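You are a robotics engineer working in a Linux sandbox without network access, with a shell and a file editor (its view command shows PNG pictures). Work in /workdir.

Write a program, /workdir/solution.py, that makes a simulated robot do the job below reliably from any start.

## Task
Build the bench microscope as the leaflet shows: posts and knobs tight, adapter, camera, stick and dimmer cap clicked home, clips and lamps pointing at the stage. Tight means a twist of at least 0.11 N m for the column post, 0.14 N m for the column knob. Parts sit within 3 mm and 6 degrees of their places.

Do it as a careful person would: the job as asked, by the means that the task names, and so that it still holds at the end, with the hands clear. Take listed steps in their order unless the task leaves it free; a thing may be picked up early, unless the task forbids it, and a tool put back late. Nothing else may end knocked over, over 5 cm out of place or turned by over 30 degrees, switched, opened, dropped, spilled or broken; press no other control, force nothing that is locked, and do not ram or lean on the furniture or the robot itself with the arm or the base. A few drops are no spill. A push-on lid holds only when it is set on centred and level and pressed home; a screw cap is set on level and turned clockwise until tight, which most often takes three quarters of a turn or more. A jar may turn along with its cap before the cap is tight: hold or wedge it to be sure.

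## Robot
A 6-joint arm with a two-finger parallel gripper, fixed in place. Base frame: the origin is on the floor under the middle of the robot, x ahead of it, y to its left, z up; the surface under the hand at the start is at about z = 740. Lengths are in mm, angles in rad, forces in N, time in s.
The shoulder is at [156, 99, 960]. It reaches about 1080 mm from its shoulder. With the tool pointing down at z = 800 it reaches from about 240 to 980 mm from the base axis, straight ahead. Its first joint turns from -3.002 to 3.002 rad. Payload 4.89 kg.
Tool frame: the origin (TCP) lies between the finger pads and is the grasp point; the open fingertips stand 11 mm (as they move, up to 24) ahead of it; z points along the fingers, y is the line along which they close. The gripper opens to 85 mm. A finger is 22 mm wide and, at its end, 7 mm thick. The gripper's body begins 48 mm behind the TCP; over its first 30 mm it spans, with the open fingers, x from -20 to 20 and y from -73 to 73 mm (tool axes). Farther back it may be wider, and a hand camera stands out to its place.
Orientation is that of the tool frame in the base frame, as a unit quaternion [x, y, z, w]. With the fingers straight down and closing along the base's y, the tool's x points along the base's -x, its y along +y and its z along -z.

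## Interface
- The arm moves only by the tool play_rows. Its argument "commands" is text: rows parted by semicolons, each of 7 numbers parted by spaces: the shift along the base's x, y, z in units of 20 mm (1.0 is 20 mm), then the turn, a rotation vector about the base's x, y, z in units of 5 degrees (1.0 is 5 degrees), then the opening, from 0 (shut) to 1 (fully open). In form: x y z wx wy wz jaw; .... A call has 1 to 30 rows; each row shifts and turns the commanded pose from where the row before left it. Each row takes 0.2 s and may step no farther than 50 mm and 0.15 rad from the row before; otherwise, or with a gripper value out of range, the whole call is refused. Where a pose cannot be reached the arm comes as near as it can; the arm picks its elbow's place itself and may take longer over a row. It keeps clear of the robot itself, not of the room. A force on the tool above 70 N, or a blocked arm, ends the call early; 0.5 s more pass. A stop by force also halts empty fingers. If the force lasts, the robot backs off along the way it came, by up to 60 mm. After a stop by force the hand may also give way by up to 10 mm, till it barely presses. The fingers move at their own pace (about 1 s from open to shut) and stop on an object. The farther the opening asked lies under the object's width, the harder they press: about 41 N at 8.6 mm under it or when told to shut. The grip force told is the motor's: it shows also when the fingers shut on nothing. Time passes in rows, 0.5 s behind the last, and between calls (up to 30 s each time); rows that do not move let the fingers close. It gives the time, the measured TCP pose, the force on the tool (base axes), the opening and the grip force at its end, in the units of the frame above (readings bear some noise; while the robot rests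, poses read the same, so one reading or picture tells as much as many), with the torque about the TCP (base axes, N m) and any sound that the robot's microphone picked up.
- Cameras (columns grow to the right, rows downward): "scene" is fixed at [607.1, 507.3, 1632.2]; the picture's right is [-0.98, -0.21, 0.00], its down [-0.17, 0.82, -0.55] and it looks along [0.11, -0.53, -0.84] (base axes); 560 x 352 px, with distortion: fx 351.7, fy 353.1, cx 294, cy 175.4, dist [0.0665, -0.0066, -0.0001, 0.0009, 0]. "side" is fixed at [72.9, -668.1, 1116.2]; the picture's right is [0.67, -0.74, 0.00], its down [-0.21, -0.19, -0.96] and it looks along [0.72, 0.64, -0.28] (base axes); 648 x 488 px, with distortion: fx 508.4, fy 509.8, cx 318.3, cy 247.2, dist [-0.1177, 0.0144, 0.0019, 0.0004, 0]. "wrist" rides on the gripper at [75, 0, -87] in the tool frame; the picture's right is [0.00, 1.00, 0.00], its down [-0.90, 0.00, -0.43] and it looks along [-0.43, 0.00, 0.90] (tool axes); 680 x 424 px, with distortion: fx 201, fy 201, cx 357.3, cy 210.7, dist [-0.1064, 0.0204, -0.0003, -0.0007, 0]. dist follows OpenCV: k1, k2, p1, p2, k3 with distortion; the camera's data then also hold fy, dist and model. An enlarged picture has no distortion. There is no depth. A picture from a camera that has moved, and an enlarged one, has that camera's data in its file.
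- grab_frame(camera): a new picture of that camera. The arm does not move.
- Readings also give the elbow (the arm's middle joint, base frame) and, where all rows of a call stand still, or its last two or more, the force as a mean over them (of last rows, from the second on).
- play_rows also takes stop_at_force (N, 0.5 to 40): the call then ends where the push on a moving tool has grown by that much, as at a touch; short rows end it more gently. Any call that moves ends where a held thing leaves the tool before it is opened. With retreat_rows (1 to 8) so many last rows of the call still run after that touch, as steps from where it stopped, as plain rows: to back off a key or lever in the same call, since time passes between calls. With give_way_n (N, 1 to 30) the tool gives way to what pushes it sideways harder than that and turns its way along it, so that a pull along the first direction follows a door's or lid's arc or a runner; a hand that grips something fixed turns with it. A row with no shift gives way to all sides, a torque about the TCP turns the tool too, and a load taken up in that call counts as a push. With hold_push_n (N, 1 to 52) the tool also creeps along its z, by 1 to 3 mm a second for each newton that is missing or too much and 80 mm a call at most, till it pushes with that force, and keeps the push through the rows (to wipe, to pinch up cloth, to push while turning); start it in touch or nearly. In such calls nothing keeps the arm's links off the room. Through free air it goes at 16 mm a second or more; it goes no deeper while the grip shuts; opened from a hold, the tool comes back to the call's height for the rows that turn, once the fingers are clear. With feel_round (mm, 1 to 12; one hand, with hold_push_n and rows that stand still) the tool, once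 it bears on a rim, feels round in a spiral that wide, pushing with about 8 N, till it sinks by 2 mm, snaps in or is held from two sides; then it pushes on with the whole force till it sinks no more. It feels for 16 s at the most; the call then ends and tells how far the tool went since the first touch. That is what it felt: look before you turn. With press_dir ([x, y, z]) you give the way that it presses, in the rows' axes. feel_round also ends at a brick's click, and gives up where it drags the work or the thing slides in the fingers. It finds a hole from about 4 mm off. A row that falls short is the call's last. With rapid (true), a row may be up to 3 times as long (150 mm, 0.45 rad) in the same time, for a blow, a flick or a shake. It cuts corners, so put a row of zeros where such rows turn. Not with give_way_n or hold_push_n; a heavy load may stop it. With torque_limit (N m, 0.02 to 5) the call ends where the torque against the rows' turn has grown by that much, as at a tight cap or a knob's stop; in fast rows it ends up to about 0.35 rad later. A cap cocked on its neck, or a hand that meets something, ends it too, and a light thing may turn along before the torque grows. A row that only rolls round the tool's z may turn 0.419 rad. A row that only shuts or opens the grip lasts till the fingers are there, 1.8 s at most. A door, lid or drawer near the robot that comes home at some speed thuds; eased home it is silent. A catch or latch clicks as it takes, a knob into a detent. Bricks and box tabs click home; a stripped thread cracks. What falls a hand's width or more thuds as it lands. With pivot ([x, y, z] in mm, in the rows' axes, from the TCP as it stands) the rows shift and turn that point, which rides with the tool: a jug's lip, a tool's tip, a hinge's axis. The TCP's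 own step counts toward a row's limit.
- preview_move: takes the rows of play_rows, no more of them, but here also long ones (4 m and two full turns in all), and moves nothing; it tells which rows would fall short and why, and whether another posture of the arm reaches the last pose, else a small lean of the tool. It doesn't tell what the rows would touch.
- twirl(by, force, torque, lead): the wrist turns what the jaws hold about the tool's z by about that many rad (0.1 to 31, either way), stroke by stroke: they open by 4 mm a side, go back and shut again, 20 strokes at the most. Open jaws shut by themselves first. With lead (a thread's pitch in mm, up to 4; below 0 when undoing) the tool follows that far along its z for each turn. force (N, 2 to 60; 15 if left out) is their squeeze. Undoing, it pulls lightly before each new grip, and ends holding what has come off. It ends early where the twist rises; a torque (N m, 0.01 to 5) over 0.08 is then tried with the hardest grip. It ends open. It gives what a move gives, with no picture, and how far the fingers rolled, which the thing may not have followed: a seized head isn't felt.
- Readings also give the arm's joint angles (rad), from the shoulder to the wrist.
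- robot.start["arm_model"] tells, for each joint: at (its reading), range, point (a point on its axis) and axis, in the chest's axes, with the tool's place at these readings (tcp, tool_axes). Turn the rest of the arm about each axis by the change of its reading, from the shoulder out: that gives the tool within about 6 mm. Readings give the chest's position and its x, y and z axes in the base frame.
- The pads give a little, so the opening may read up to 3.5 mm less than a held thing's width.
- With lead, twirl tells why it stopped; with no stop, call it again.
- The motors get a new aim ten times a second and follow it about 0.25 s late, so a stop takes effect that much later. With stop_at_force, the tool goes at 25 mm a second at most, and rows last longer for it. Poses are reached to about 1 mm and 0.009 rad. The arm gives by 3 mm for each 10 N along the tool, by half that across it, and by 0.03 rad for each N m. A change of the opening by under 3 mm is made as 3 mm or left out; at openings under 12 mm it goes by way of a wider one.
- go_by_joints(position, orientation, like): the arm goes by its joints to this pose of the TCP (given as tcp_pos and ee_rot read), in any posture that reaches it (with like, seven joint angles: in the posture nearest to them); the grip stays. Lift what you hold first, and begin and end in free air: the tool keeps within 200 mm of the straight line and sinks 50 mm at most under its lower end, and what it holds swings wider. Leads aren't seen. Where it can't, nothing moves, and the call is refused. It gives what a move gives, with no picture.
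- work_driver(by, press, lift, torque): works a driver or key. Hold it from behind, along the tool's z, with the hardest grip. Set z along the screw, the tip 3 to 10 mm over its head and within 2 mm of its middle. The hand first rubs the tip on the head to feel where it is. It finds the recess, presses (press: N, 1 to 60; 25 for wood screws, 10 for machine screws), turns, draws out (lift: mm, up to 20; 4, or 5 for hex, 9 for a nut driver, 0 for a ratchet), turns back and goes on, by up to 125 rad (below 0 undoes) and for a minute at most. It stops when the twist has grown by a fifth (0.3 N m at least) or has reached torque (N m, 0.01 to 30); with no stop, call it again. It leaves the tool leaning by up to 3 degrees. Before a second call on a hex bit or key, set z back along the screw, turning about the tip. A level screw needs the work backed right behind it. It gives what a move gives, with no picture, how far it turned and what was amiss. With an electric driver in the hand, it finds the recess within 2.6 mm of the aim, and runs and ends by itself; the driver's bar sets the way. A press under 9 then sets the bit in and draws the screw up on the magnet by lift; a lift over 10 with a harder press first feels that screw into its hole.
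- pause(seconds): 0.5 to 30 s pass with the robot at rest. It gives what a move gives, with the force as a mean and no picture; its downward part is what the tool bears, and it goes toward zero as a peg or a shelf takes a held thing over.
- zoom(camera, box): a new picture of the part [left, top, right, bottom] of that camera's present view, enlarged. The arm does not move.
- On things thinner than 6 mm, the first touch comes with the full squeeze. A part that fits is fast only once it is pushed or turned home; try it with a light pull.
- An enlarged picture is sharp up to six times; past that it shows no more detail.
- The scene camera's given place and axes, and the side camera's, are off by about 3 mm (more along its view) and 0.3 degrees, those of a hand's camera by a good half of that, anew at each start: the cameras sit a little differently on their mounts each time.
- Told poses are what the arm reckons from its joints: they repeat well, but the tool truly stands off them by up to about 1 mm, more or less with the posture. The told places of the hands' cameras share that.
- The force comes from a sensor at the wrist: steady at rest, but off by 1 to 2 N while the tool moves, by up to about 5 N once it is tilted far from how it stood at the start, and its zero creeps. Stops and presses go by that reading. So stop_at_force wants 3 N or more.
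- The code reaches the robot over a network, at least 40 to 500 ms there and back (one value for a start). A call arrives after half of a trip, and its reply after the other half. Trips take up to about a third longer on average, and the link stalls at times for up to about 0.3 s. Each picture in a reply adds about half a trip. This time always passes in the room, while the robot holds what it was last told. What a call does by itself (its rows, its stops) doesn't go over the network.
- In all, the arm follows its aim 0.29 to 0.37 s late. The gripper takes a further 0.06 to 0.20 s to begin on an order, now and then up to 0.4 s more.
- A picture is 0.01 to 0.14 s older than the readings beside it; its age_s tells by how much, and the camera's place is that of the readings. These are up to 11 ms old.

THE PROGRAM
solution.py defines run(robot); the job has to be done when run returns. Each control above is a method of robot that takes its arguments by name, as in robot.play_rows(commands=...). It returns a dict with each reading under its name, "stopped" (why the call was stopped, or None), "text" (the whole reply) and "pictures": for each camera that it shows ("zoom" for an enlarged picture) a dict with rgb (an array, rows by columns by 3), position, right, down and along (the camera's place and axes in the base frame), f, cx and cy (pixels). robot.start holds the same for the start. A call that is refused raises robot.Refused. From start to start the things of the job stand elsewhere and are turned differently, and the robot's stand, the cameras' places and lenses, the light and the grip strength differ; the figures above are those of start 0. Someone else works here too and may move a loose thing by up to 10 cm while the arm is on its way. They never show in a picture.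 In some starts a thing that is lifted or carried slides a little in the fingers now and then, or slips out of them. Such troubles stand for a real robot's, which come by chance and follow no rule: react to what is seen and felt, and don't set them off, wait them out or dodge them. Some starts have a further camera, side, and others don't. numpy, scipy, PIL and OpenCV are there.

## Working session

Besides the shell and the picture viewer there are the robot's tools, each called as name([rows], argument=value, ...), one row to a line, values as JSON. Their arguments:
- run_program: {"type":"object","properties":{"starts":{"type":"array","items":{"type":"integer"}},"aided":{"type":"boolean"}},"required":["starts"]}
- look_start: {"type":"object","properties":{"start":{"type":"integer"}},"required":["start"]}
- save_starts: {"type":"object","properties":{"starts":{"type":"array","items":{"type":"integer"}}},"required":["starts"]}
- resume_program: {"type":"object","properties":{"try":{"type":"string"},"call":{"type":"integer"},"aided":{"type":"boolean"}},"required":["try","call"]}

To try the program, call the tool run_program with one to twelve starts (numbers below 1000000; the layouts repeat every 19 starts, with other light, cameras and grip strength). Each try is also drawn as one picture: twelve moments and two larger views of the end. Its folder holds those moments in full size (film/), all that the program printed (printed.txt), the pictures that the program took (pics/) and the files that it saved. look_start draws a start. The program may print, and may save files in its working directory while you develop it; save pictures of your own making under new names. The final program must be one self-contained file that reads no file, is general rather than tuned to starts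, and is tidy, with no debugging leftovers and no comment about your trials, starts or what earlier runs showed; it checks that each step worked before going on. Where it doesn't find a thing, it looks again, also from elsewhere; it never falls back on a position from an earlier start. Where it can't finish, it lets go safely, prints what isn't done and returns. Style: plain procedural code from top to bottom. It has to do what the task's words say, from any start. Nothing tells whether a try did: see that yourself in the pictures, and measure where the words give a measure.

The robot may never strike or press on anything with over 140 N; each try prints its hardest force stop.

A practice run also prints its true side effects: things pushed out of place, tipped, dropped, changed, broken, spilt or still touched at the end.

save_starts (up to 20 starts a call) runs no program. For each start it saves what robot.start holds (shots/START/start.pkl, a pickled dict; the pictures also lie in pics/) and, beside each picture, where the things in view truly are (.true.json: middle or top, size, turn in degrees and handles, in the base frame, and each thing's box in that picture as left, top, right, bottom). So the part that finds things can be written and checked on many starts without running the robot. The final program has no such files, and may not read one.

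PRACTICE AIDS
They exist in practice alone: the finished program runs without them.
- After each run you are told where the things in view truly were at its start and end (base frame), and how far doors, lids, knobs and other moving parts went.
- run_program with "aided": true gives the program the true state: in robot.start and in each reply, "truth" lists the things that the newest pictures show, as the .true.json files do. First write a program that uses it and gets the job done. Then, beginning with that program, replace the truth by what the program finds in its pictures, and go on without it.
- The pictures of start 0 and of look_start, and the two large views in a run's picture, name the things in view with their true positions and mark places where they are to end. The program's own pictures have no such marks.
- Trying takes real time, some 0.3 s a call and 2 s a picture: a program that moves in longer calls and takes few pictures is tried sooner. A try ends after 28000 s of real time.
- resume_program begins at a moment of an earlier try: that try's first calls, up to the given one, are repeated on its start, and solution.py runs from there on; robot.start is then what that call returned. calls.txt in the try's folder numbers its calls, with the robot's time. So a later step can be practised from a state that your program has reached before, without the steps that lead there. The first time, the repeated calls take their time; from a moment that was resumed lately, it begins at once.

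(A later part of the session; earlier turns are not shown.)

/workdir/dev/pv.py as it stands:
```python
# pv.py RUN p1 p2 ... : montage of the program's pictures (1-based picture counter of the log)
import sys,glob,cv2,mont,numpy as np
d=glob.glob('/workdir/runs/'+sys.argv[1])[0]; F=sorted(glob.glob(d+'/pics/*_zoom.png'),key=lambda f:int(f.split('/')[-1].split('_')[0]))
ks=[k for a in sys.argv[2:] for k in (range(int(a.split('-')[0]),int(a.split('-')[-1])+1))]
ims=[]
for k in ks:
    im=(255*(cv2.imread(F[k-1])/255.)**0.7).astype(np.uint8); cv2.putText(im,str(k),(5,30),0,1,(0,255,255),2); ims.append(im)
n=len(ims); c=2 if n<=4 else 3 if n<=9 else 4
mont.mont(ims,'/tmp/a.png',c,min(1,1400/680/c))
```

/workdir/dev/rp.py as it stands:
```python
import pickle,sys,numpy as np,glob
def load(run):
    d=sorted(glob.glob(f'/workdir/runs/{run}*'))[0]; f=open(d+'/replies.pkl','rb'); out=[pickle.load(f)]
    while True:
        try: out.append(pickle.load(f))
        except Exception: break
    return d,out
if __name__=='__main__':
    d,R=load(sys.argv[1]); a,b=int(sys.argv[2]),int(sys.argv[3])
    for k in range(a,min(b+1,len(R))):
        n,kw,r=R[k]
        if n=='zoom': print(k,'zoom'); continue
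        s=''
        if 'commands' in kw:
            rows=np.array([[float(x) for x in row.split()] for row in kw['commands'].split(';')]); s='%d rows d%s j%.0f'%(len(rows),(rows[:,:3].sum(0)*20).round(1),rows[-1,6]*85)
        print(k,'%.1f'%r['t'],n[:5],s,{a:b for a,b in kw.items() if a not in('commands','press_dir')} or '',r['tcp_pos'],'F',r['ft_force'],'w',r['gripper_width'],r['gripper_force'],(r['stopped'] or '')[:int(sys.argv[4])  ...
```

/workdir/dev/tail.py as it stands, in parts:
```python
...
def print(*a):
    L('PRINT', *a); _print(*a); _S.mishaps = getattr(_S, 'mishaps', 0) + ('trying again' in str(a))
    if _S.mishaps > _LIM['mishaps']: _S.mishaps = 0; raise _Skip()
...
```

View /tmp/a.png

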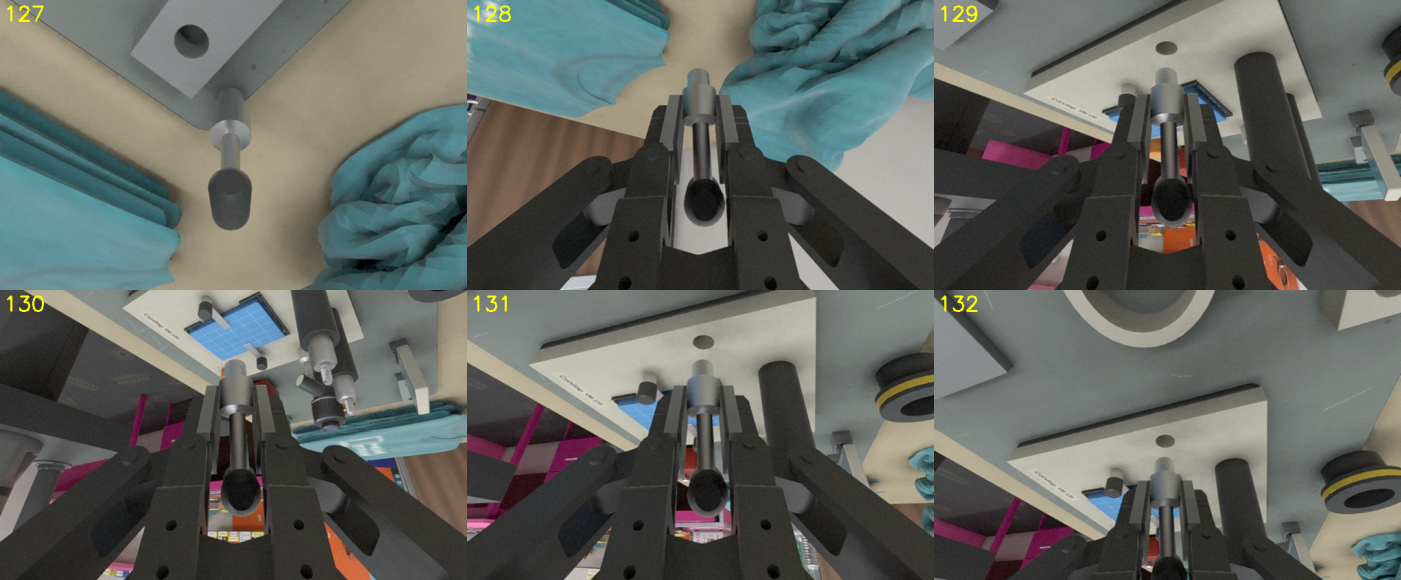

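```bash
cd /workdir/dev; sed -n 468,472p ../runs/023_start80/calls.txt | cut -c1-160; python rp.py 021_start67 586 594 | cut -c1-160; grep -n "thud" ../runs/02[0-3]_start*/log.txt | cut -c1-170
cat > /workdir/solution.py <<'E'
import cv2, numpy as np
def run(robot):
    def show(tag):
        robot.zoom(camera='wrist', box=[190, 60, 530, 272])
    r = robot.pause(seconds=0.5); print('start', r['tcp_pos'], r['ft_force'], r['wrist_torque'], r['gripper_width'])
    show('a')
    for w in (17, 21, 25, 29, 33, 37):
        r = robot.play_rows(commands='0 0 0 0 0 0 %.4f' % (w / 85))
        print(w, r['tcp_pos'], r['ft_force'], r['wrist_torque'], r['gripper_width'], r['gripper_force'], r.get('heard'))
        show(w)
E
```

```text
468 947.1 s play_rows
469 948.8 s play_rows
470 950.1 s play_rows
471 951.2 s play_rows
472 952.9 s play_rows
586 1181.3 play_ 2 rows d[-0.6  0.1 -8.3] j0 {'stop_at_force': 4.5} [750.6, -150.2, 816.7] F [0.5, 1.0, -1.2] w 17.7 43.6 
587 1182.5 play_ 2 rows d[ 0.3  0.1 -6.5] j0 {'stop_at_force': 4.5} [750.8, -150.2, 810.5] F [-0.3, 0.1, -0.7] w 17.7 43.0 
588 1184.7 play_ 7 rows d[ 0.  0. -8.] j0 {'stop_at_force': 4.5} [750.5, -150.2, 802.9] F [0.2, 0.4, -1.1] w 17.7 42.6 
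589 1185.8 play_ 1 rows d[ 0.  0. -2.] j0 {'stop_at_force': 4.5} [750.7, -150.1, 800.7] F [0.2, 0.0, -0.8] w 17.7 42.8 
590 1187.6 play_ 5 rows d[ 0.  0. -5.] j0 {'stop_at_force': 4.5} [751.0, -150.2, 795.9] F [-0.2, 0.9, -0.8] w 17.7 42.7 
591 1188.8 play_ 1 rows d[0. 0. 0.] j28  [750.9, -150.1, 795.7] F [-0.3, 0.5, -0.8] w 28.3 0.0 
592 1190.0 play_ 2 rows d[ 0.  0. 12.] j28  [750.8, -150.0, 807.3] F [0.3, 1.1, -1.0] w 28.3 0.0 
593 1191.9 play_ 5 rows d[ 0.   0.  83.1] j28  [751.0, -150.0, 890.5] F [-0.2, 0.5, -1.4] w 28.3 0.0 
594 1195.5 play_ 14 rows d[-9.9  7.1 15. ] j85  [740.8, -143.3, 906.0] F [1.7, 1.2, 0.9] w 85.1 0.1 
../runs/020_start49/log.txt:111: 767 c349 p101     play_rows {} [ 73.  -30.9 192.5] F [1.5, 0.3, 1.4] w 0.0 stopped in row 13: the held thing left the tool; the command [
../runs/020_start54/log.txt:237:1700 c836 p225     play_rows {} [ -24.7 -103.8  253.1] F [-0.4, -0.3, 0.7] w 0.0 stopped in row 6: the held thing left the tool; the comma
../runs/021_start62/log.txt:167:1384 c668 p193     play_rows {} [ 194.2 -189.8  180.4] F [0.7, 0.3, -1.0] w 10.8 stopped in row 1: the held thing left the tool; the comma
../runs/021_start62/log.txt:261:1879 c975 p282     play_rows {} [ -39.4 -182.2  188.6] F [0.1, -1.1, -1.3] w 0.0 stopped in row 5: the held thing left the tool; the comma
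../runs/023_start80/log.txt:132: 950 c470 p132     play_rows {} [32.  78.8 27.6] F [-0.3, 0.8, 0.6] w 37.3  ['thud, thud, thud']
../runs/023_start87/log.txt:10: 172 c78 p35     play_rows {} [-71.2 -61.1 130.4] F [0.3, 0.3, 0.0] w 0.0 stopped in row 9: the held thing left the tool; the commande ['th
```

resume_program(try="023_start80", call=469)

```text
start 80: the program ran to its end; ended at 957 s after 14 calls; force stops 0; side effects: none; picture: runs/024_start80/film.png
truly, at the start (base frame, mm): stage plate middle [550.0, 143.0, 760.0], turned -88.0 degrees; stage clip middle [562.0, 310.0, 753.0], turned 127.0 degrees; spacer tube middle [667.0, 341.0, 777.0], turned -89.0 degrees; stage clip middle [483.0, 273.0, 754.0], turned 71.0 degrees; spacer tube middle [489.0, 67.0, 785.0], turned 129.0 degrees; lens arm middle [708.0, 158.0, 765.0], turned -90.0 degrees; ring light middle [786.0, -45.0, 764.0], turned 91.0 degrees; zoom lens middle [639.0, -196.0, 790.0], turned 129.0 degrees; small monitor middle [747.0, -182.0, 787.0], turned -90.0 degrees; side lamp middle [802.0, -206.0, 776.0], turned -68.0 degrees; side lamp middle [785.0, -349.0, 784.0], turned -47.0 degrees; column post middle [755.0, 300.0, 800.0], turned 180.0 degrees; column post middle [755.0, 256.0, 800.0], turned 180.0 degrees; column knob middle [620.0, 296.0, 760.0], turned 180.0 degrees; column knob middle [704.0, 267.0, 760.0], turned -75.0 degrees; mount adapter middle [646.0, -311.0, 759.0], turned -34.0 degrees
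truly, at the end (base frame, mm): stage plate middle [602.0, -21.0, 770.0], turned -90.0 degrees; stage clip middle [602.0, 16.0, 771.0], turned -90.0 degrees; spacer tube middle [688.0, 9.0, 803.0], turned -149.0 degrees; stage clip middle [603.0, -59.0, 771.0], turned 88.0 degrees; spacer tube middle [688.0, -52.0, 803.0], turned 144.0 degrees; lens arm middle [708.0, 158.0, 765.0], turned -90.0 degrees; ring light middle [786.0, -45.0, 764.0], turned 92.0 degrees; zoom lens middle [639.0, -196.0, 790.0], turned 129.0 degrees; small monitor middle [747.0, -182.0, 787.0], turned -90.0 degrees; side lamp middle [649.0, -94.0, 790.0], turned 123.0 degrees; side lamp middle [650.0, 50.0, 790.0], turned -101.0 degrees; column post middle [688.0, -52.0, 819.0], turned 111.0 degrees; column post middle [688.0, 8.0, 819.0], turned 156.0 degrees; column knob middle [620.0, 296.0, 760.0], turned -180.0 degrees; column knob middle [704.0, 267.0, 760.0], turned -75.0 degrees; mount adapter middle [646.0, -311.0, 759.0], turned -34.0 degrees
start [652.2, 57.2, 795.2] [-0.7, 0.3, 2.7] [-0.08, -0.01, 0.01] 18.0
17 [652.1, 57.3, 793.8] [-0.5, 0.4, 0.1] [-0.02, -0.03, 0.02] 17.6 1.6 None
21 [652.1, 57.3, 793.8] [-0.8, 0.1, 0.3] [0.01, -0.07, 0.03] 20.9 0.0 None
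25 [652.1, 57.3, 793.8] [-0.4, 0.3, 0.1] [-0.01, -0.02, 0.02] 24.8 0.0 None
29 [652.1, 57.3, 793.8] [-0.5, 0.3, 0.2] [-0.02, -0.02, 0.01] 28.8 0.1 None
33 [652.1, 57.3, 793.8] [-0.5, 0.4, 0.1] [-0.03, -0.04, 0.04] 32.8 0.0 None
37 [652.1, 57.3, 793.8] [-0.2, 0.1, 0.3] [0.01, 0.0, 0.0] 36.7 0.1 None
```

```bash
cat > /workdir/solution.py <<'E'
def run(robot):
    for w in (37,):
        r = robot.play_rows(commands='0 0 0 0 0 0 %.4f' % (w / 85))
        print(w, r['tcp_pos'], r['ft_force'], r['wrist_torque'], r['gripper_width'], r['gripper_force'], r.get('heard'))
    robot.zoom(camera='wrist', box=[190, 60, 530, 272])
E
cd /workdir/dev; python pv.py 024_start80 1-3 2>&1 | tail -1; ls ../runs/024_start80/pics | head
```

```text
518_zoom.json
518_zoom.png
520_zoom.json
520_zoom.png
522_zoom.json
522_zoom.png
524_zoom.json
524_zoom.png
526_zoom.json
526_zoom.png
```

resume_program(try="023_start80", call=469)

```text
start 80: the program ran to its end; ended at 950 s after 2 calls; force stops 0; side effects: scope lamp1 on the floor; picture: runs/025_start80/film.png
truly, at the start (base frame, mm): stage plate middle [550.0, 143.0, 760.0], turned -88.0 degrees; stage clip middle [562.0, 310.0, 753.0], turned 127.0 degrees; spacer tube middle [667.0, 341.0, 777.0], turned -89.0 degrees; stage clip middle [483.0, 273.0, 754.0], turned 71.0 degrees; spacer tube middle [489.0, 67.0, 785.0], turned 129.0 degrees; lens arm middle [708.0, 158.0, 765.0], turned -90.0 degrees; ring light middle [786.0, -45.0, 764.0], turned 91.0 degrees; zoom lens middle [639.0, -196.0, 790.0], turned 129.0 degrees; small monitor middle [747.0, -182.0, 787.0], turned -90.0 degrees; side lamp middle [802.0, -206.0, 776.0], turned -68.0 degrees; side lamp middle [785.0, -349.0, 784.0],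 turned -47.0 degrees; column post middle [755.0, 300.0, 800.0], turned 180.0 degrees; column post middle [755.0, 256.0, 800.0], turned 180.0 degrees; column knob middle [620.0, 296.0, 760.0], turned 180.0 degrees; column knob middle [704.0, 267.0, 760.0], turned -75.0 degrees; mount adapter middle [646.0, -311.0, 759.0], turned -34.0 degrees
truly, at the end (base frame, mm): stage plate middle [602.0, -21.0, 770.0], turned -90.0 degrees; stage clip middle [602.0, 16.0, 771.0], turned -90.0 degrees; spacer tube middle [689.0, 9.0, 803.0], turned -149.0 degrees; stage clip middle [603.0, -58.0, 771.0], turned 88.0 degrees; spacer tube middle [688.0, -51.0, 803.0], turned 144.0 degrees; lens arm middle [708.0, 158.0, 765.0], turned -90.0 degrees; ring light middle [786.0, -45.0, 764.0], turned 92.0 degrees; zoom lens middle [639.0, -196.0, 790.0], turned 129.0 degrees; small monitor middle [747.0, -182.0, 787.0], turned -90.0 degrees; side lamp middle [649.0, -93.0, 790.0], turned 123.0 degrees; side lamp middle [204.0, -410.0, 137.0], turned 101.0 degrees; column post middle [688.0, -51.0, 819.0], turned 111.0 degrees; column post middle [689.0, 9.0, 819.0], turned 156.0 degrees; column knob middle [620.0, 296.0, 760.0], turned -180.0 degrees; column knob middle [704.0, 267.0, 760.0], turned -75.0 degrees; mount adapter middle [646.0, -311.0, 759.0], turned -34.0 degrees
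37 [652.3, 57.3, 794.2] [-0.3, 0.8, 0.6] [-0.05, -0.04, 0.03] 37.3 0.0 thud, thud, thud
```

```bash
cd /workdir/dev; ls; wc -l [0-9]*.py
```

```text
10_head.py
20_solids.py
30_parts.py
35_vision.py
36_search.py
40_arm.py
45_room.py
50_move.py
55_look.py
60_grasp.py
70_work.py
bak
build.sh
cal.pkl
cal0.pkl
cs.pkl
cs.py
cs2.py
cu.py
dimfit.py
dims.py
drops.py
e.py
e0.py
e1.py
ed.py
exp.py
geo.py
gt.py
lg.sh
lib.py
limits.txt
m1.py
m2.py
m3.py
m4.py
mont.py
old_solids.py
ortho.py
prof.py
pv.py
resume.txt
rp.py
sinks.py
sm.sh
t1.py
t2.py
t3.py
t4.py
t5.py
t6.py
t7.py
tail.py
tops.py
tri.py
x0.py
x1.py
    89 10_head.py
   136 20_solids.py
   200 30_parts.py
   249 35_vision.py
   140 36_search.py
    49 40_arm.py
   118 45_room.py
   138 50_move.py
   248 55_look.py
   237 60_grasp.py
   397 70_work.py
  2001 total
```

```bash
cd /workdir/dev; cat 70_work.py
```

```text
# ---------------------------------------------------------------- the leaflet

def leaflet(kinds):
    """The steps in order. Each part goes at a place on another, which it first meets at the height of the mouth."""
    steps = []

    def add(name, on, at, mouth, yaw=0, twist=0, clicks=False, swivels=False, sag=0):
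        steps.append(Record(kind=kinds[name], on=kinds[on], at=at, mouth=mouth, yaw=yaw, twist=twist, clicks=clicks,
                            swivels=swivels, sag=sag, part=None, fast=False, done=False))

    add('dimmer cap', 'base', SHAFT, 10, clicks=True)
    add('stage plate', 'base', STAGE, 2)
    for at in CLIP_HOLES:
        add('stage clip', 'base', at - 10 * Z, 10, heading(STAGE - at), swivels=True)
    for at in STUDS:
        add('column post', 'base', at, 12, twist=0.16)
    for at in STUDS:
        add('spacer tube', 'base', at, 93)
    for at in LAMP_HOLES:
        add('side lamp', 'base', at - 11 * Z, 11, heading(STAGE - at), swivels=True)
    add('lens arm', 'base', sum(STUDS) / 2 + 74 * Z, 19, sag=4)
    for at in STUDS:
        add('column knob', 'base', at + 94 * Z, 11, twist=0.2)
    add('ring light', 'lens arm', ARM_RING, 20)
    add('zoom lens', 'ring light', -13 * Z, 45)
    add('adapter', 'zoom lens', 77 * Z, 10, clicks=True)
    add('camera', 'adapter', 14.6 * Z, 7, clicks=True)
    add('monitor', 'lens arm', ARM_SLOT, 14)
    add('stick', 'camera', 35.2 * Z, 6.5, clicks=True)
    return steps


def work_order(steps):
    """The steps, with second looks at the parts that sit loosely: before the lens arm covers them, and at the end."""
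    names = [step.kind.name for step in steps]
    arm, swivelling = names.index('lens arm'), [step for step in steps if step.swivels]
    return steps[:arm] + swivelling[:-1] + steps[arm:] + swivelling + [steps[names.index('monitor')]]


def support_of(job, step):
    return next(thing for thing in job.things if thing.kind is step.on)


def goal_of(job, step):
    support = support_of(job, step)
    bearing = heading((support if support.kind.period else job.base).pose[:3, 0])
    return pose(apply(support.pose, step.at), turn(Z, bearing + step.yaw))


def misfit(job, step, place):
    """How far a pose is from the step's goal: sideways (beyond the support's play) and upward in mm, in tilt and in turn."""
    off = inverse(goal_of(job, step)) @ place
    if step.kind.reversible and off[2, 2] < 0:
        off = off @ pose(2 * step.kind.middle, turn(X, 180))
    yaw = wrapped(heading(off[:3, 0]), step.kind.period) if step.kind.period else 0
    aside = max(np.linalg.norm(off[:2, 3]) - 2 * (step.on is not job.base.kind), 0)
    return aside, off[2, 3], angle_between(off[:3, 2], Z), yaw


def engaged(job, step, place):
    """Whether a part at this pose has entered its place."""
    aside, up, tilt, yaw = misfit(job, step, place)
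    return aside < 3 and -3 < up < max(step.mouth - 2, 1.5) and tilt < 9 + step.sag and (step.swivels or abs(yaw) < 9)


def at_home(job, step, place, slack):
    """Whether a part at this pose is in its place, within a share of what is allowed."""
    aside, up, tilt, yaw = misfit(job, step, place)
    if step.twist or step.clicks:
        return step.fast and aside < 6 and abs(up) < 4.5 and tilt < 20
    return math.hypot(aside, up) < 3 * slack and abs(yaw) < 6 * slack and tilt < 4.5 + step.sag


# ---------------------------------------------------------------- handling parts

ATTEMPTS = 20


def pick(job, thing, plan):
    """Takes hold of a part, after a last look that it is still there."""
    hover(job, plan.place @ plan.grasp)
    view = picture_of(job, middle_of(thing), 1.2 * thing.kind.radius)
    seen = refine(job, thing.kind, plan.place, [view], others_than(job, thing), (2, 1.5, 1, 0.7), vec(0.8, 0.8, 0.2, 0.5, 0.5, 1))
    if seen.shown > 0.3 and seen.quality < 0.5 * thing.belief:
        job.stale = True
        raise Mishap(f'the {thing.kind.name} is no longer where it was')
    tool = seen.pose @ plan.grasp
    job.failures.append(tool)
    set_jaw(job, plan.opening)
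    if not come_down(job, tool, 8) or lower(job, tool, (0, 2)) > 2:
        job.stale = True
        raise Mishap(f'something is in the way of the fingers at the {thing.kind.name}')
    error = apply(inverse(job.tool), tool[:3, 3]) * (1, 0, 1)
    set_jaw(job, 0)
    if not max(0.3, plan.hold.grip.width - 4) < job.width < plan.hold.grip.width + 2:
        job.stale = True
        set_jaw(job, plan.opening)
        raise Mishap(f'the fingers did not close on the {thing.kind.name}')
    job.failures.pop()
    job.things.remove(thing)
    job.held, thing.grip, thing.pinch = thing, shifted(inverse(plan.grasp), error), plan.hold.grip
    thing.downs, thing.slid = [-job.tool[2, :3]], False


def between_pads(job, places):
    """Whether the pads would still bear on the held part if it were at these poses."""
    pinch = job.held.pinch
    touch = apply(inverse(job.tool) @ places, spread(pinch.touch if abs(job.width - pinch.width) < 4 else job.held.kind.points, 100))
    return pad_gap(touch[..., 0], touch[..., 2] - fingertip(job.width)).min(-1) < 0.5


def check_grip(job):
    """Looks how the part sits in the fingers, as it may have slid or swung; tells whether it has."""
    thing, axes = job.held, job.tool[:3, :3]
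    kind, place, sway = thing.kind, job.tool @ thing.grip, job.step.swivels * vec(0, 0.4, 0, 1.2, 0.5, 1.2)
    view = picture_of(job, apply(place, kind.middle), kind.radius + 12)
    fit = refine(job, kind, place, [view], [], (1.5, 1.2, 0.8, 0.6), vec(0.4, 0.2, 0.4, 0.3, 1, 0.3) + sway, axes)
    slides = np.vstack([np.outer(np.arange(-6, 40, 1.5), unit(down * (1, 0, 1))) for down in thing.downs + [-axes[2]]])
    swings = pose(12 * Z, turn(Y, np.arange(-30, 31, 2.5))) @ pose(-12 * Z)
    about = pose(thing.pinch.touch.mean(0))
    rolls = about @ pose(rotation=turn(thing.pinch.rolls, np.arange(-15, 16, 3) if job.step.swivels else [0])) @ inverse(about)
    trials = (job.tool @ swings[:, None, None] @ pose(slides)[:, None] @ thing.grip @ rolls).reshape(-1, 4, 4)
    trials = trials[between_pads(job, trials)]
    prepare(view, [])
    trials = distinct(kind, trials[np.argsort(-rate(job, kind, trials, [view], 1.2))[:60]], 2.5, 4)
    fits = [refine(job, kind, trial, [view], [], (2, 1.2, 0.8, 0.6), vec(1, 0.3, 1.5, 0.4, 3, 0.4) + sway, axes) for trial in trials]
    slipped = max(fits, key=lambda other: other.quality * min(other.shown / 0.3, 1) * between_pads(job, other.pose), default=fit)
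    has_slipped = slipped.quality > 1.15 * fit.quality + 0.04 and between_pads(job, slipped.pose)
    thing.grip, thing.slid = inverse(job.tool) @ (slipped if has_slipped else fit).pose, thing.slid or has_slipped
    return thing.slid


def choose_place(job, plan, targets):
    """After a slip: points the plan at a target that the part can reach as it now sits; tells whether there is one."""
    thing, layers = job.held, room(job)
    totals = targets.costs + awkwardness(job, targets.poses @ inverse(thing.grip))
    for t in np.argsort(totals)[:min(np.isfinite(totals).sum(), 60)]:
        leaving = fit_hand(job, layers, thing.kind, targets.poses[t], inverse(thing.grip), job.width + 1)
        if leaving:
            plan.target, plan.release = targets.poses[t], leaving[1]
            return True
    return False


def carry(job, plan, targets, height):
    """Lifts the held part and brings it to a height over its target, watching how it sits."""
    for _ in range(4):
        rise(job)
        if check_grip(job):
            if not choose_place(job, plan, choice_of([plan.target, *targets.poses], np.r_[-1, targets.costs])):
                raise Mishap(f'the {job.held.kind.name} has slid too far in the fingers')
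            job.held.slid = False
        hover(job, plan.target @ inverse(job.held.grip))
        free = come_down(job, plan.target @ inverse(job.held.grip), height)
        if not check_grip(job) and free:
            return
    job.failures.append(job.tool)
    job.stale = True
    raise Mishap(f'the {job.held.kind.name} cannot be brought to its place')


def sighted(job, step, target):
    """The target, corrected by a look at what the part goes on, taken as the arm now stands."""
    support, held = support_of(job, step), Record(kind=job.held.kind, pose=job.tool @ job.held.grip)
    view = picture_of(job, apply(support.pose, step.at) + min(step.mouth, 20) * Z, 70 if support.kind.radius > 60 else 35)
    seen = refine(job, support.kind, support.pose, [view], others_than(job, support) + [held], (2, 1.5, 1, 0.7),
                  vec(0.8, 0.8, 0.15, 0.05, 0.05, 0.1))
    if seen.edges < 0.25 and seen.shown > 0.15 and len(job.failures) < 2:
        job.failures.append(job.tool)
        job.stale = True
        raise Mishap(f'the {support.kind.name} is no longer where it was')
    return seen.pose @ inverse(support.pose) @ target if seen.edges > 0.3 else target


def push(job, tool, force):
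    """Presses down with a force and eases off again; returns how far the hand then is over a pose."""
    free = job.force[2]
    play(job, [job.aim] * 4, hold_push_n=force, press_dir=[0, 0, -1])
    left = job.tool[2, 3] - tool[2, 3]
    for _ in range(3):
        if job.force[2] > free + 3.5:
            play(job, [shifted(job.aim, 0.38 * (job.force[2] - free) * Z)])
            job.aim = job.tool
    return left


def peck(job, tool, rim, entered):
    """Lifts the held part off the rim and sets it down again at places round about, until it goes in deep enough."""
    near, far = turn(Z, [0, 180, 60, 240, 120, 300]) @ (1.4 * X), turn(Z, np.arange(15, 1815, 150)) @ (2.7 * X)
    for aside in [*near, *far]:
        job.aim, over = job.tool, shifted(tool, aside + (rim + 2.5) * Z)
        down = line(over, shifted(tool, aside + min(entered - 1, rim - 4) * Z), 0.9)
        play(job, [shifted(job.aim, (over - job.aim)[2, 3] * Z), over, over, *down], stop_at_force=7)
        if job.tool[2, 3] - tool[2, 3] < min(entered + 1, rim - 1.5):
            return True
    return False


def sink(job, step, tool):
    """Lets the held part down into its place, with a push where it stops short; tells whether it is safe to let go."""
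    enough = 4.5 if step.twist else -3 if step.clicks else 1.2
    entered = max(step.mouth - 5, 0.68 * step.mouth)
    job.clicked = False
    left = lower(job, tool, (max(step.mouth - 5, 4), 1.2), (4, 3), (-1, 1))
    if left > enough:
        left = push(job, tool, 9)
    if entered < left < step.mouth + 4 and peck(job, tool, left, entered):
        left = lower(job, tool, (4, 2), (-1, 1))
    for force in (20, 28) if step.clicks else (18,):
        if enough < left < entered + 1 and not job.clicked:
            left = push(job, tool, force)
    step.fast = step.clicks and job.clicked
    safe = entered if step.clicks else max((0.55 if step.twist else 0.45) * step.mouth, 1.4)
    return step.fast or -4 < left < safe and np.linalg.norm(job.tool[:2, 3] - tool[:2, 3]) < 4.5


def screw_home(job, step):
    """Turns the held part until it is tight; tells whether it is."""
    for _ in range(3):
        reply = job.robot.twirl(by=30, torque=step.twist, lead=1)
        note(job, reply)
        job.aim, job.jaw = job.tool, job.width
        if reply['stopped']:
            return 'torque asked for' in reply['text']
    return False


def press_home(job, step, thing):
    """Presses on a push-fit part that is in its place with the shut fingertips, until it clicks."""
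    top = vec(*middle_of(thing)[:2], apply(thing.pose, thing.kind.corners)[:, 2].max())
    tools = pose(top + fingertip(0) * Z, turn(Z, np.arange(-90, 91, 30)) @ DOWN)
    tool = tools[np.argmin(awkwardness(job, tools) + crowding(job, room(job, thing), apply(tools, hand_points(0))))]
    hover(job, tool, 0)
    set_jaw(job, 0)
    if not come_down(job, tool, 5) or abs(lower(job, tool, (-4, 1.2))) > 3:
        raise Mishap(f'the fingertips do not find the top of the {thing.kind.name}')
    job.clicked = False
    for force in (32, 42, 52):
        if not job.clicked:
            push(job, tool, force)
    step.fast = job.clicked or job.tool[2, 3] - tool[2, 3] + misfit(job, step, thing.pose)[1] < 1
    rise(job)


def release(job, place, opening):
    """Opens the fingers, notes where the part was left and draws back."""
    thing, job.held = job.held, None
    thing.pose = place
    job.things.append(thing)
    if job.jaw < opening:
        set_jaw(job, opening)
    go(job, line(job.aim, shifted(job.aim, 12 * Z), 6))
    rise(job)


def finish(job, step, plan):
    """Lets go of a part that has entered its place; one that screws on is first made tight, if it is held from above."""
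    place, grip = job.tool @ job.held.grip, job.held.grip
    if step.twist and angle_between(grip[:3, 2], -Z) < 3 and np.linalg.norm(grip[:2, 3]) < 1.5:
        step.fast = screw_home(job, step)
    release(job, pose(plan.target[:3, 3], place[:3, :3]), plan.release)


def install(job, step, plan):
    """Sets the held part, which hovers over its place, into it; where it does not enter, looks at it anew."""
    for _ in range(3):
        tool = sighted(job, step, plan.target) @ inverse(job.held.grip)
        steer(job, tool, step.mouth + 10, step.mouth + 3)
        if sink(job, step, tool):
            return finish(job, step, plan)
        carry(job, plan, goal_poses(job, step), step.mouth + 18)
    job.failures.append(tool)
    raise Mishap(f'the {step.kind.name} does not go in')


def set_down(job, plan):
    lower(job, plan.target @ inverse(job.held.grip), (6, 4.5), (-4, 1.2))
    release(job, job.tool @ job.held.grip, plan.release)


def move(job, step, thing):
    """Takes a loose part into its place or, if no one grasp does that well, to where it is better to take."""
    targets = goal_poses(job, step)
    plan = direct = plan_move(job, thing, choice_of(levelled(thing.kind, thing.pose)), targets, step)
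    if direct is None or direct.cost > FAIR_GRASP + 2:
        detour = plan_detour(job, step, thing)
        if direct is None or detour and max(detour.cost, detour.onward) < direct.cost - 2:
            plan, targets = detour, spun(thing.kind, waiting_poses(job, thing))
    if plan is None:
        job.failures.append(thing.pose)
        job.mirages += [thing] * int(thing.belief < 0.45)
        job.stale = True
        raise Mishap(f'there is no room to take the {thing.kind.name}')
    pick(job, thing, plan)
    carry(job, plan, targets, step.mouth * (plan is direct) + 18)
    install(job, step, plan) if plan is direct else set_down(job, plan)


def adjust(job, step, thing):
    """Takes a part that has entered its place from above, sets it straight, turns it right and brings it home."""
    place, waist = levelled(thing.kind, thing.pose), step.mouth / 2 * Z
    yaw, straighten = -misfit(job, step, place)[3] * step.swivels, rotation_onto(place[:3, 2], Z)
    target = nudged(place, 0, turn(Z, yaw) @ straighten, waist)
    target[2, 3] = goal_of(job, step)[2, 3]
    plan = plan_move(job, thing, choice_of(place), choice_of(target), step, in_place=True)
    if plan is None:
        raise Mishap(f'there is no room to take the {thing.kind.name} from above')
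    pick(job, thing, plan)
    start, pivot = job.aim, pose(apply(job.aim @ thing.grip, waist))
    go(job, pivot @ line(np.eye(4), pose(0.5 * Z, straighten), 1, 0.04) @ inverse(pivot) @ start)
    path = pivot @ pose(rotation=turn(Z, swivel_angles(job, start, yaw))) @ inverse(pivot) @ job.aim
    if yaw and play(job, path, torque_limit=0.3):
        job.failures.append(start)
        go(job, path[:np.argmax(np.sum(path[:, :3, :3] * job.tool[:3, :3], (1, 2))) + 1][::-1])
    sink(job, step, target @ inverse(thing.grip))
    finish(job, step, plan)


def let_go(job):
    """After a mishap: sets down what is still held and gets clear."""
    try:
        if job.held:
            rise(job)
            check_grip(job)
            plan = Record(release=min(job.width + 10, 85))
            if not choose_place(job, plan, spun(job.held.kind, waiting_poses(job, job.held))):
                place = job.tool @ job.held.grip
                lowest = apply(place, job.held.kind.corners)[:, 2].min()
                plan.target = shifted(place, free_spots(job, room(job), 1, job.held.kind.radius)[0, :3] - (*apply(place, job.held.kind.weight)[:2], lowest))
            hover(job, plan.target @ inverse(job.held.grip))
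            come_down(job, plan.target @ inverse(job.held.grip), 18)
            set_down(job, plan)
    except Mishap:
        if job.held:
            job.held, job.stale = None, True
            lower(job, shifted(job.aim, -300 * Z), (0, 3))
            set_jaw(job, min(job.width + 10, 85))
    play(job, line(job.aim, raised(job, job.aim, job.aim[2, 3] + max(lift_needed(job, job.aim, round(job.jaw)), 5)), 10))


def complete(job, step):
    """Works at a step until the part is seen to be home; tells whether it is."""
    just_seen = [job.base, *[other.part for other in job.steps if other.done][-1:]]
    thing, slack, pressed = step.part, 0.9 if step.done else 0.65, False
    job.step, job.failures, step.done = step, [], False
    for _ in range(ATTEMPTS):
        try:
            if support_of(job, step) not in just_seen:
                just_seen.append(support_of(job, step))
                inspect(job, just_seen[-1], 2)
            thing = locate(job, step, thing)
            if thing is None:
                return False
            if at_home(job, step, thing.pose, slack):
                step.part, step.done = thing, True
                return True
            step.fast = False
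            if not engaged(job, step, thing.pose) or step.mouth < 5 or pressed:
                move(job, step, thing)
                pressed = False
            elif step.clicks:
                press_home(job, step, thing)
                pressed = True
            else:
                slack = 0.9
                adjust(job, step, thing)
        except (Mishap, job.robot.Refused) as trouble:
            print(f'{step.kind.name}: {trouble}; trying again')
            just_seen = [job.base]
            let_go(job)
    return False


def begin(robot):
    start, kinds = robot.start, catalogue()
    job = Record(robot=robot, arm=read_arm(start), lens=start['pictures']['wrist'], kinds=kinds, steps=leaflet(kinds), step=None,
                 random=np.random.default_rng(0), mount_error=np.eye(4), table=TABLE_GUESS, slabs=[], things=[], views=[],
                 mirages=[], failures=[], holders=None, held=None, jaw=85, clicked=False, stale=False, room=None,
                 map_middle=vec(650, 0), floor=np.full((2 * MAP_HALF).astype(int), TABLE_GUESS + 130, np.float32))
    note(job, start)
    job.aim, job.mount = job.tool, inverse(job.tool) @ camera_pose(job.lens)
    return job


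def run(robot):
    job = begin(robot)
    try:
        learn_bench(job)
        take_stock(job)
        for step in work_order(job.steps):
            if not complete(job, step) and step.kind.name not in ('stage clip', 'side lamp', 'dimmer cap', 'monitor'):
                break
    except (Mishap, robot.Refused) as trouble:
        print(f'Stopped: {trouble}')
    let_go(job)
    missing = [step.kind.name for step in job.steps if not step.done]
    print('Not done: ' + ', '.join(missing) if missing else 'The microscope is built.')
```

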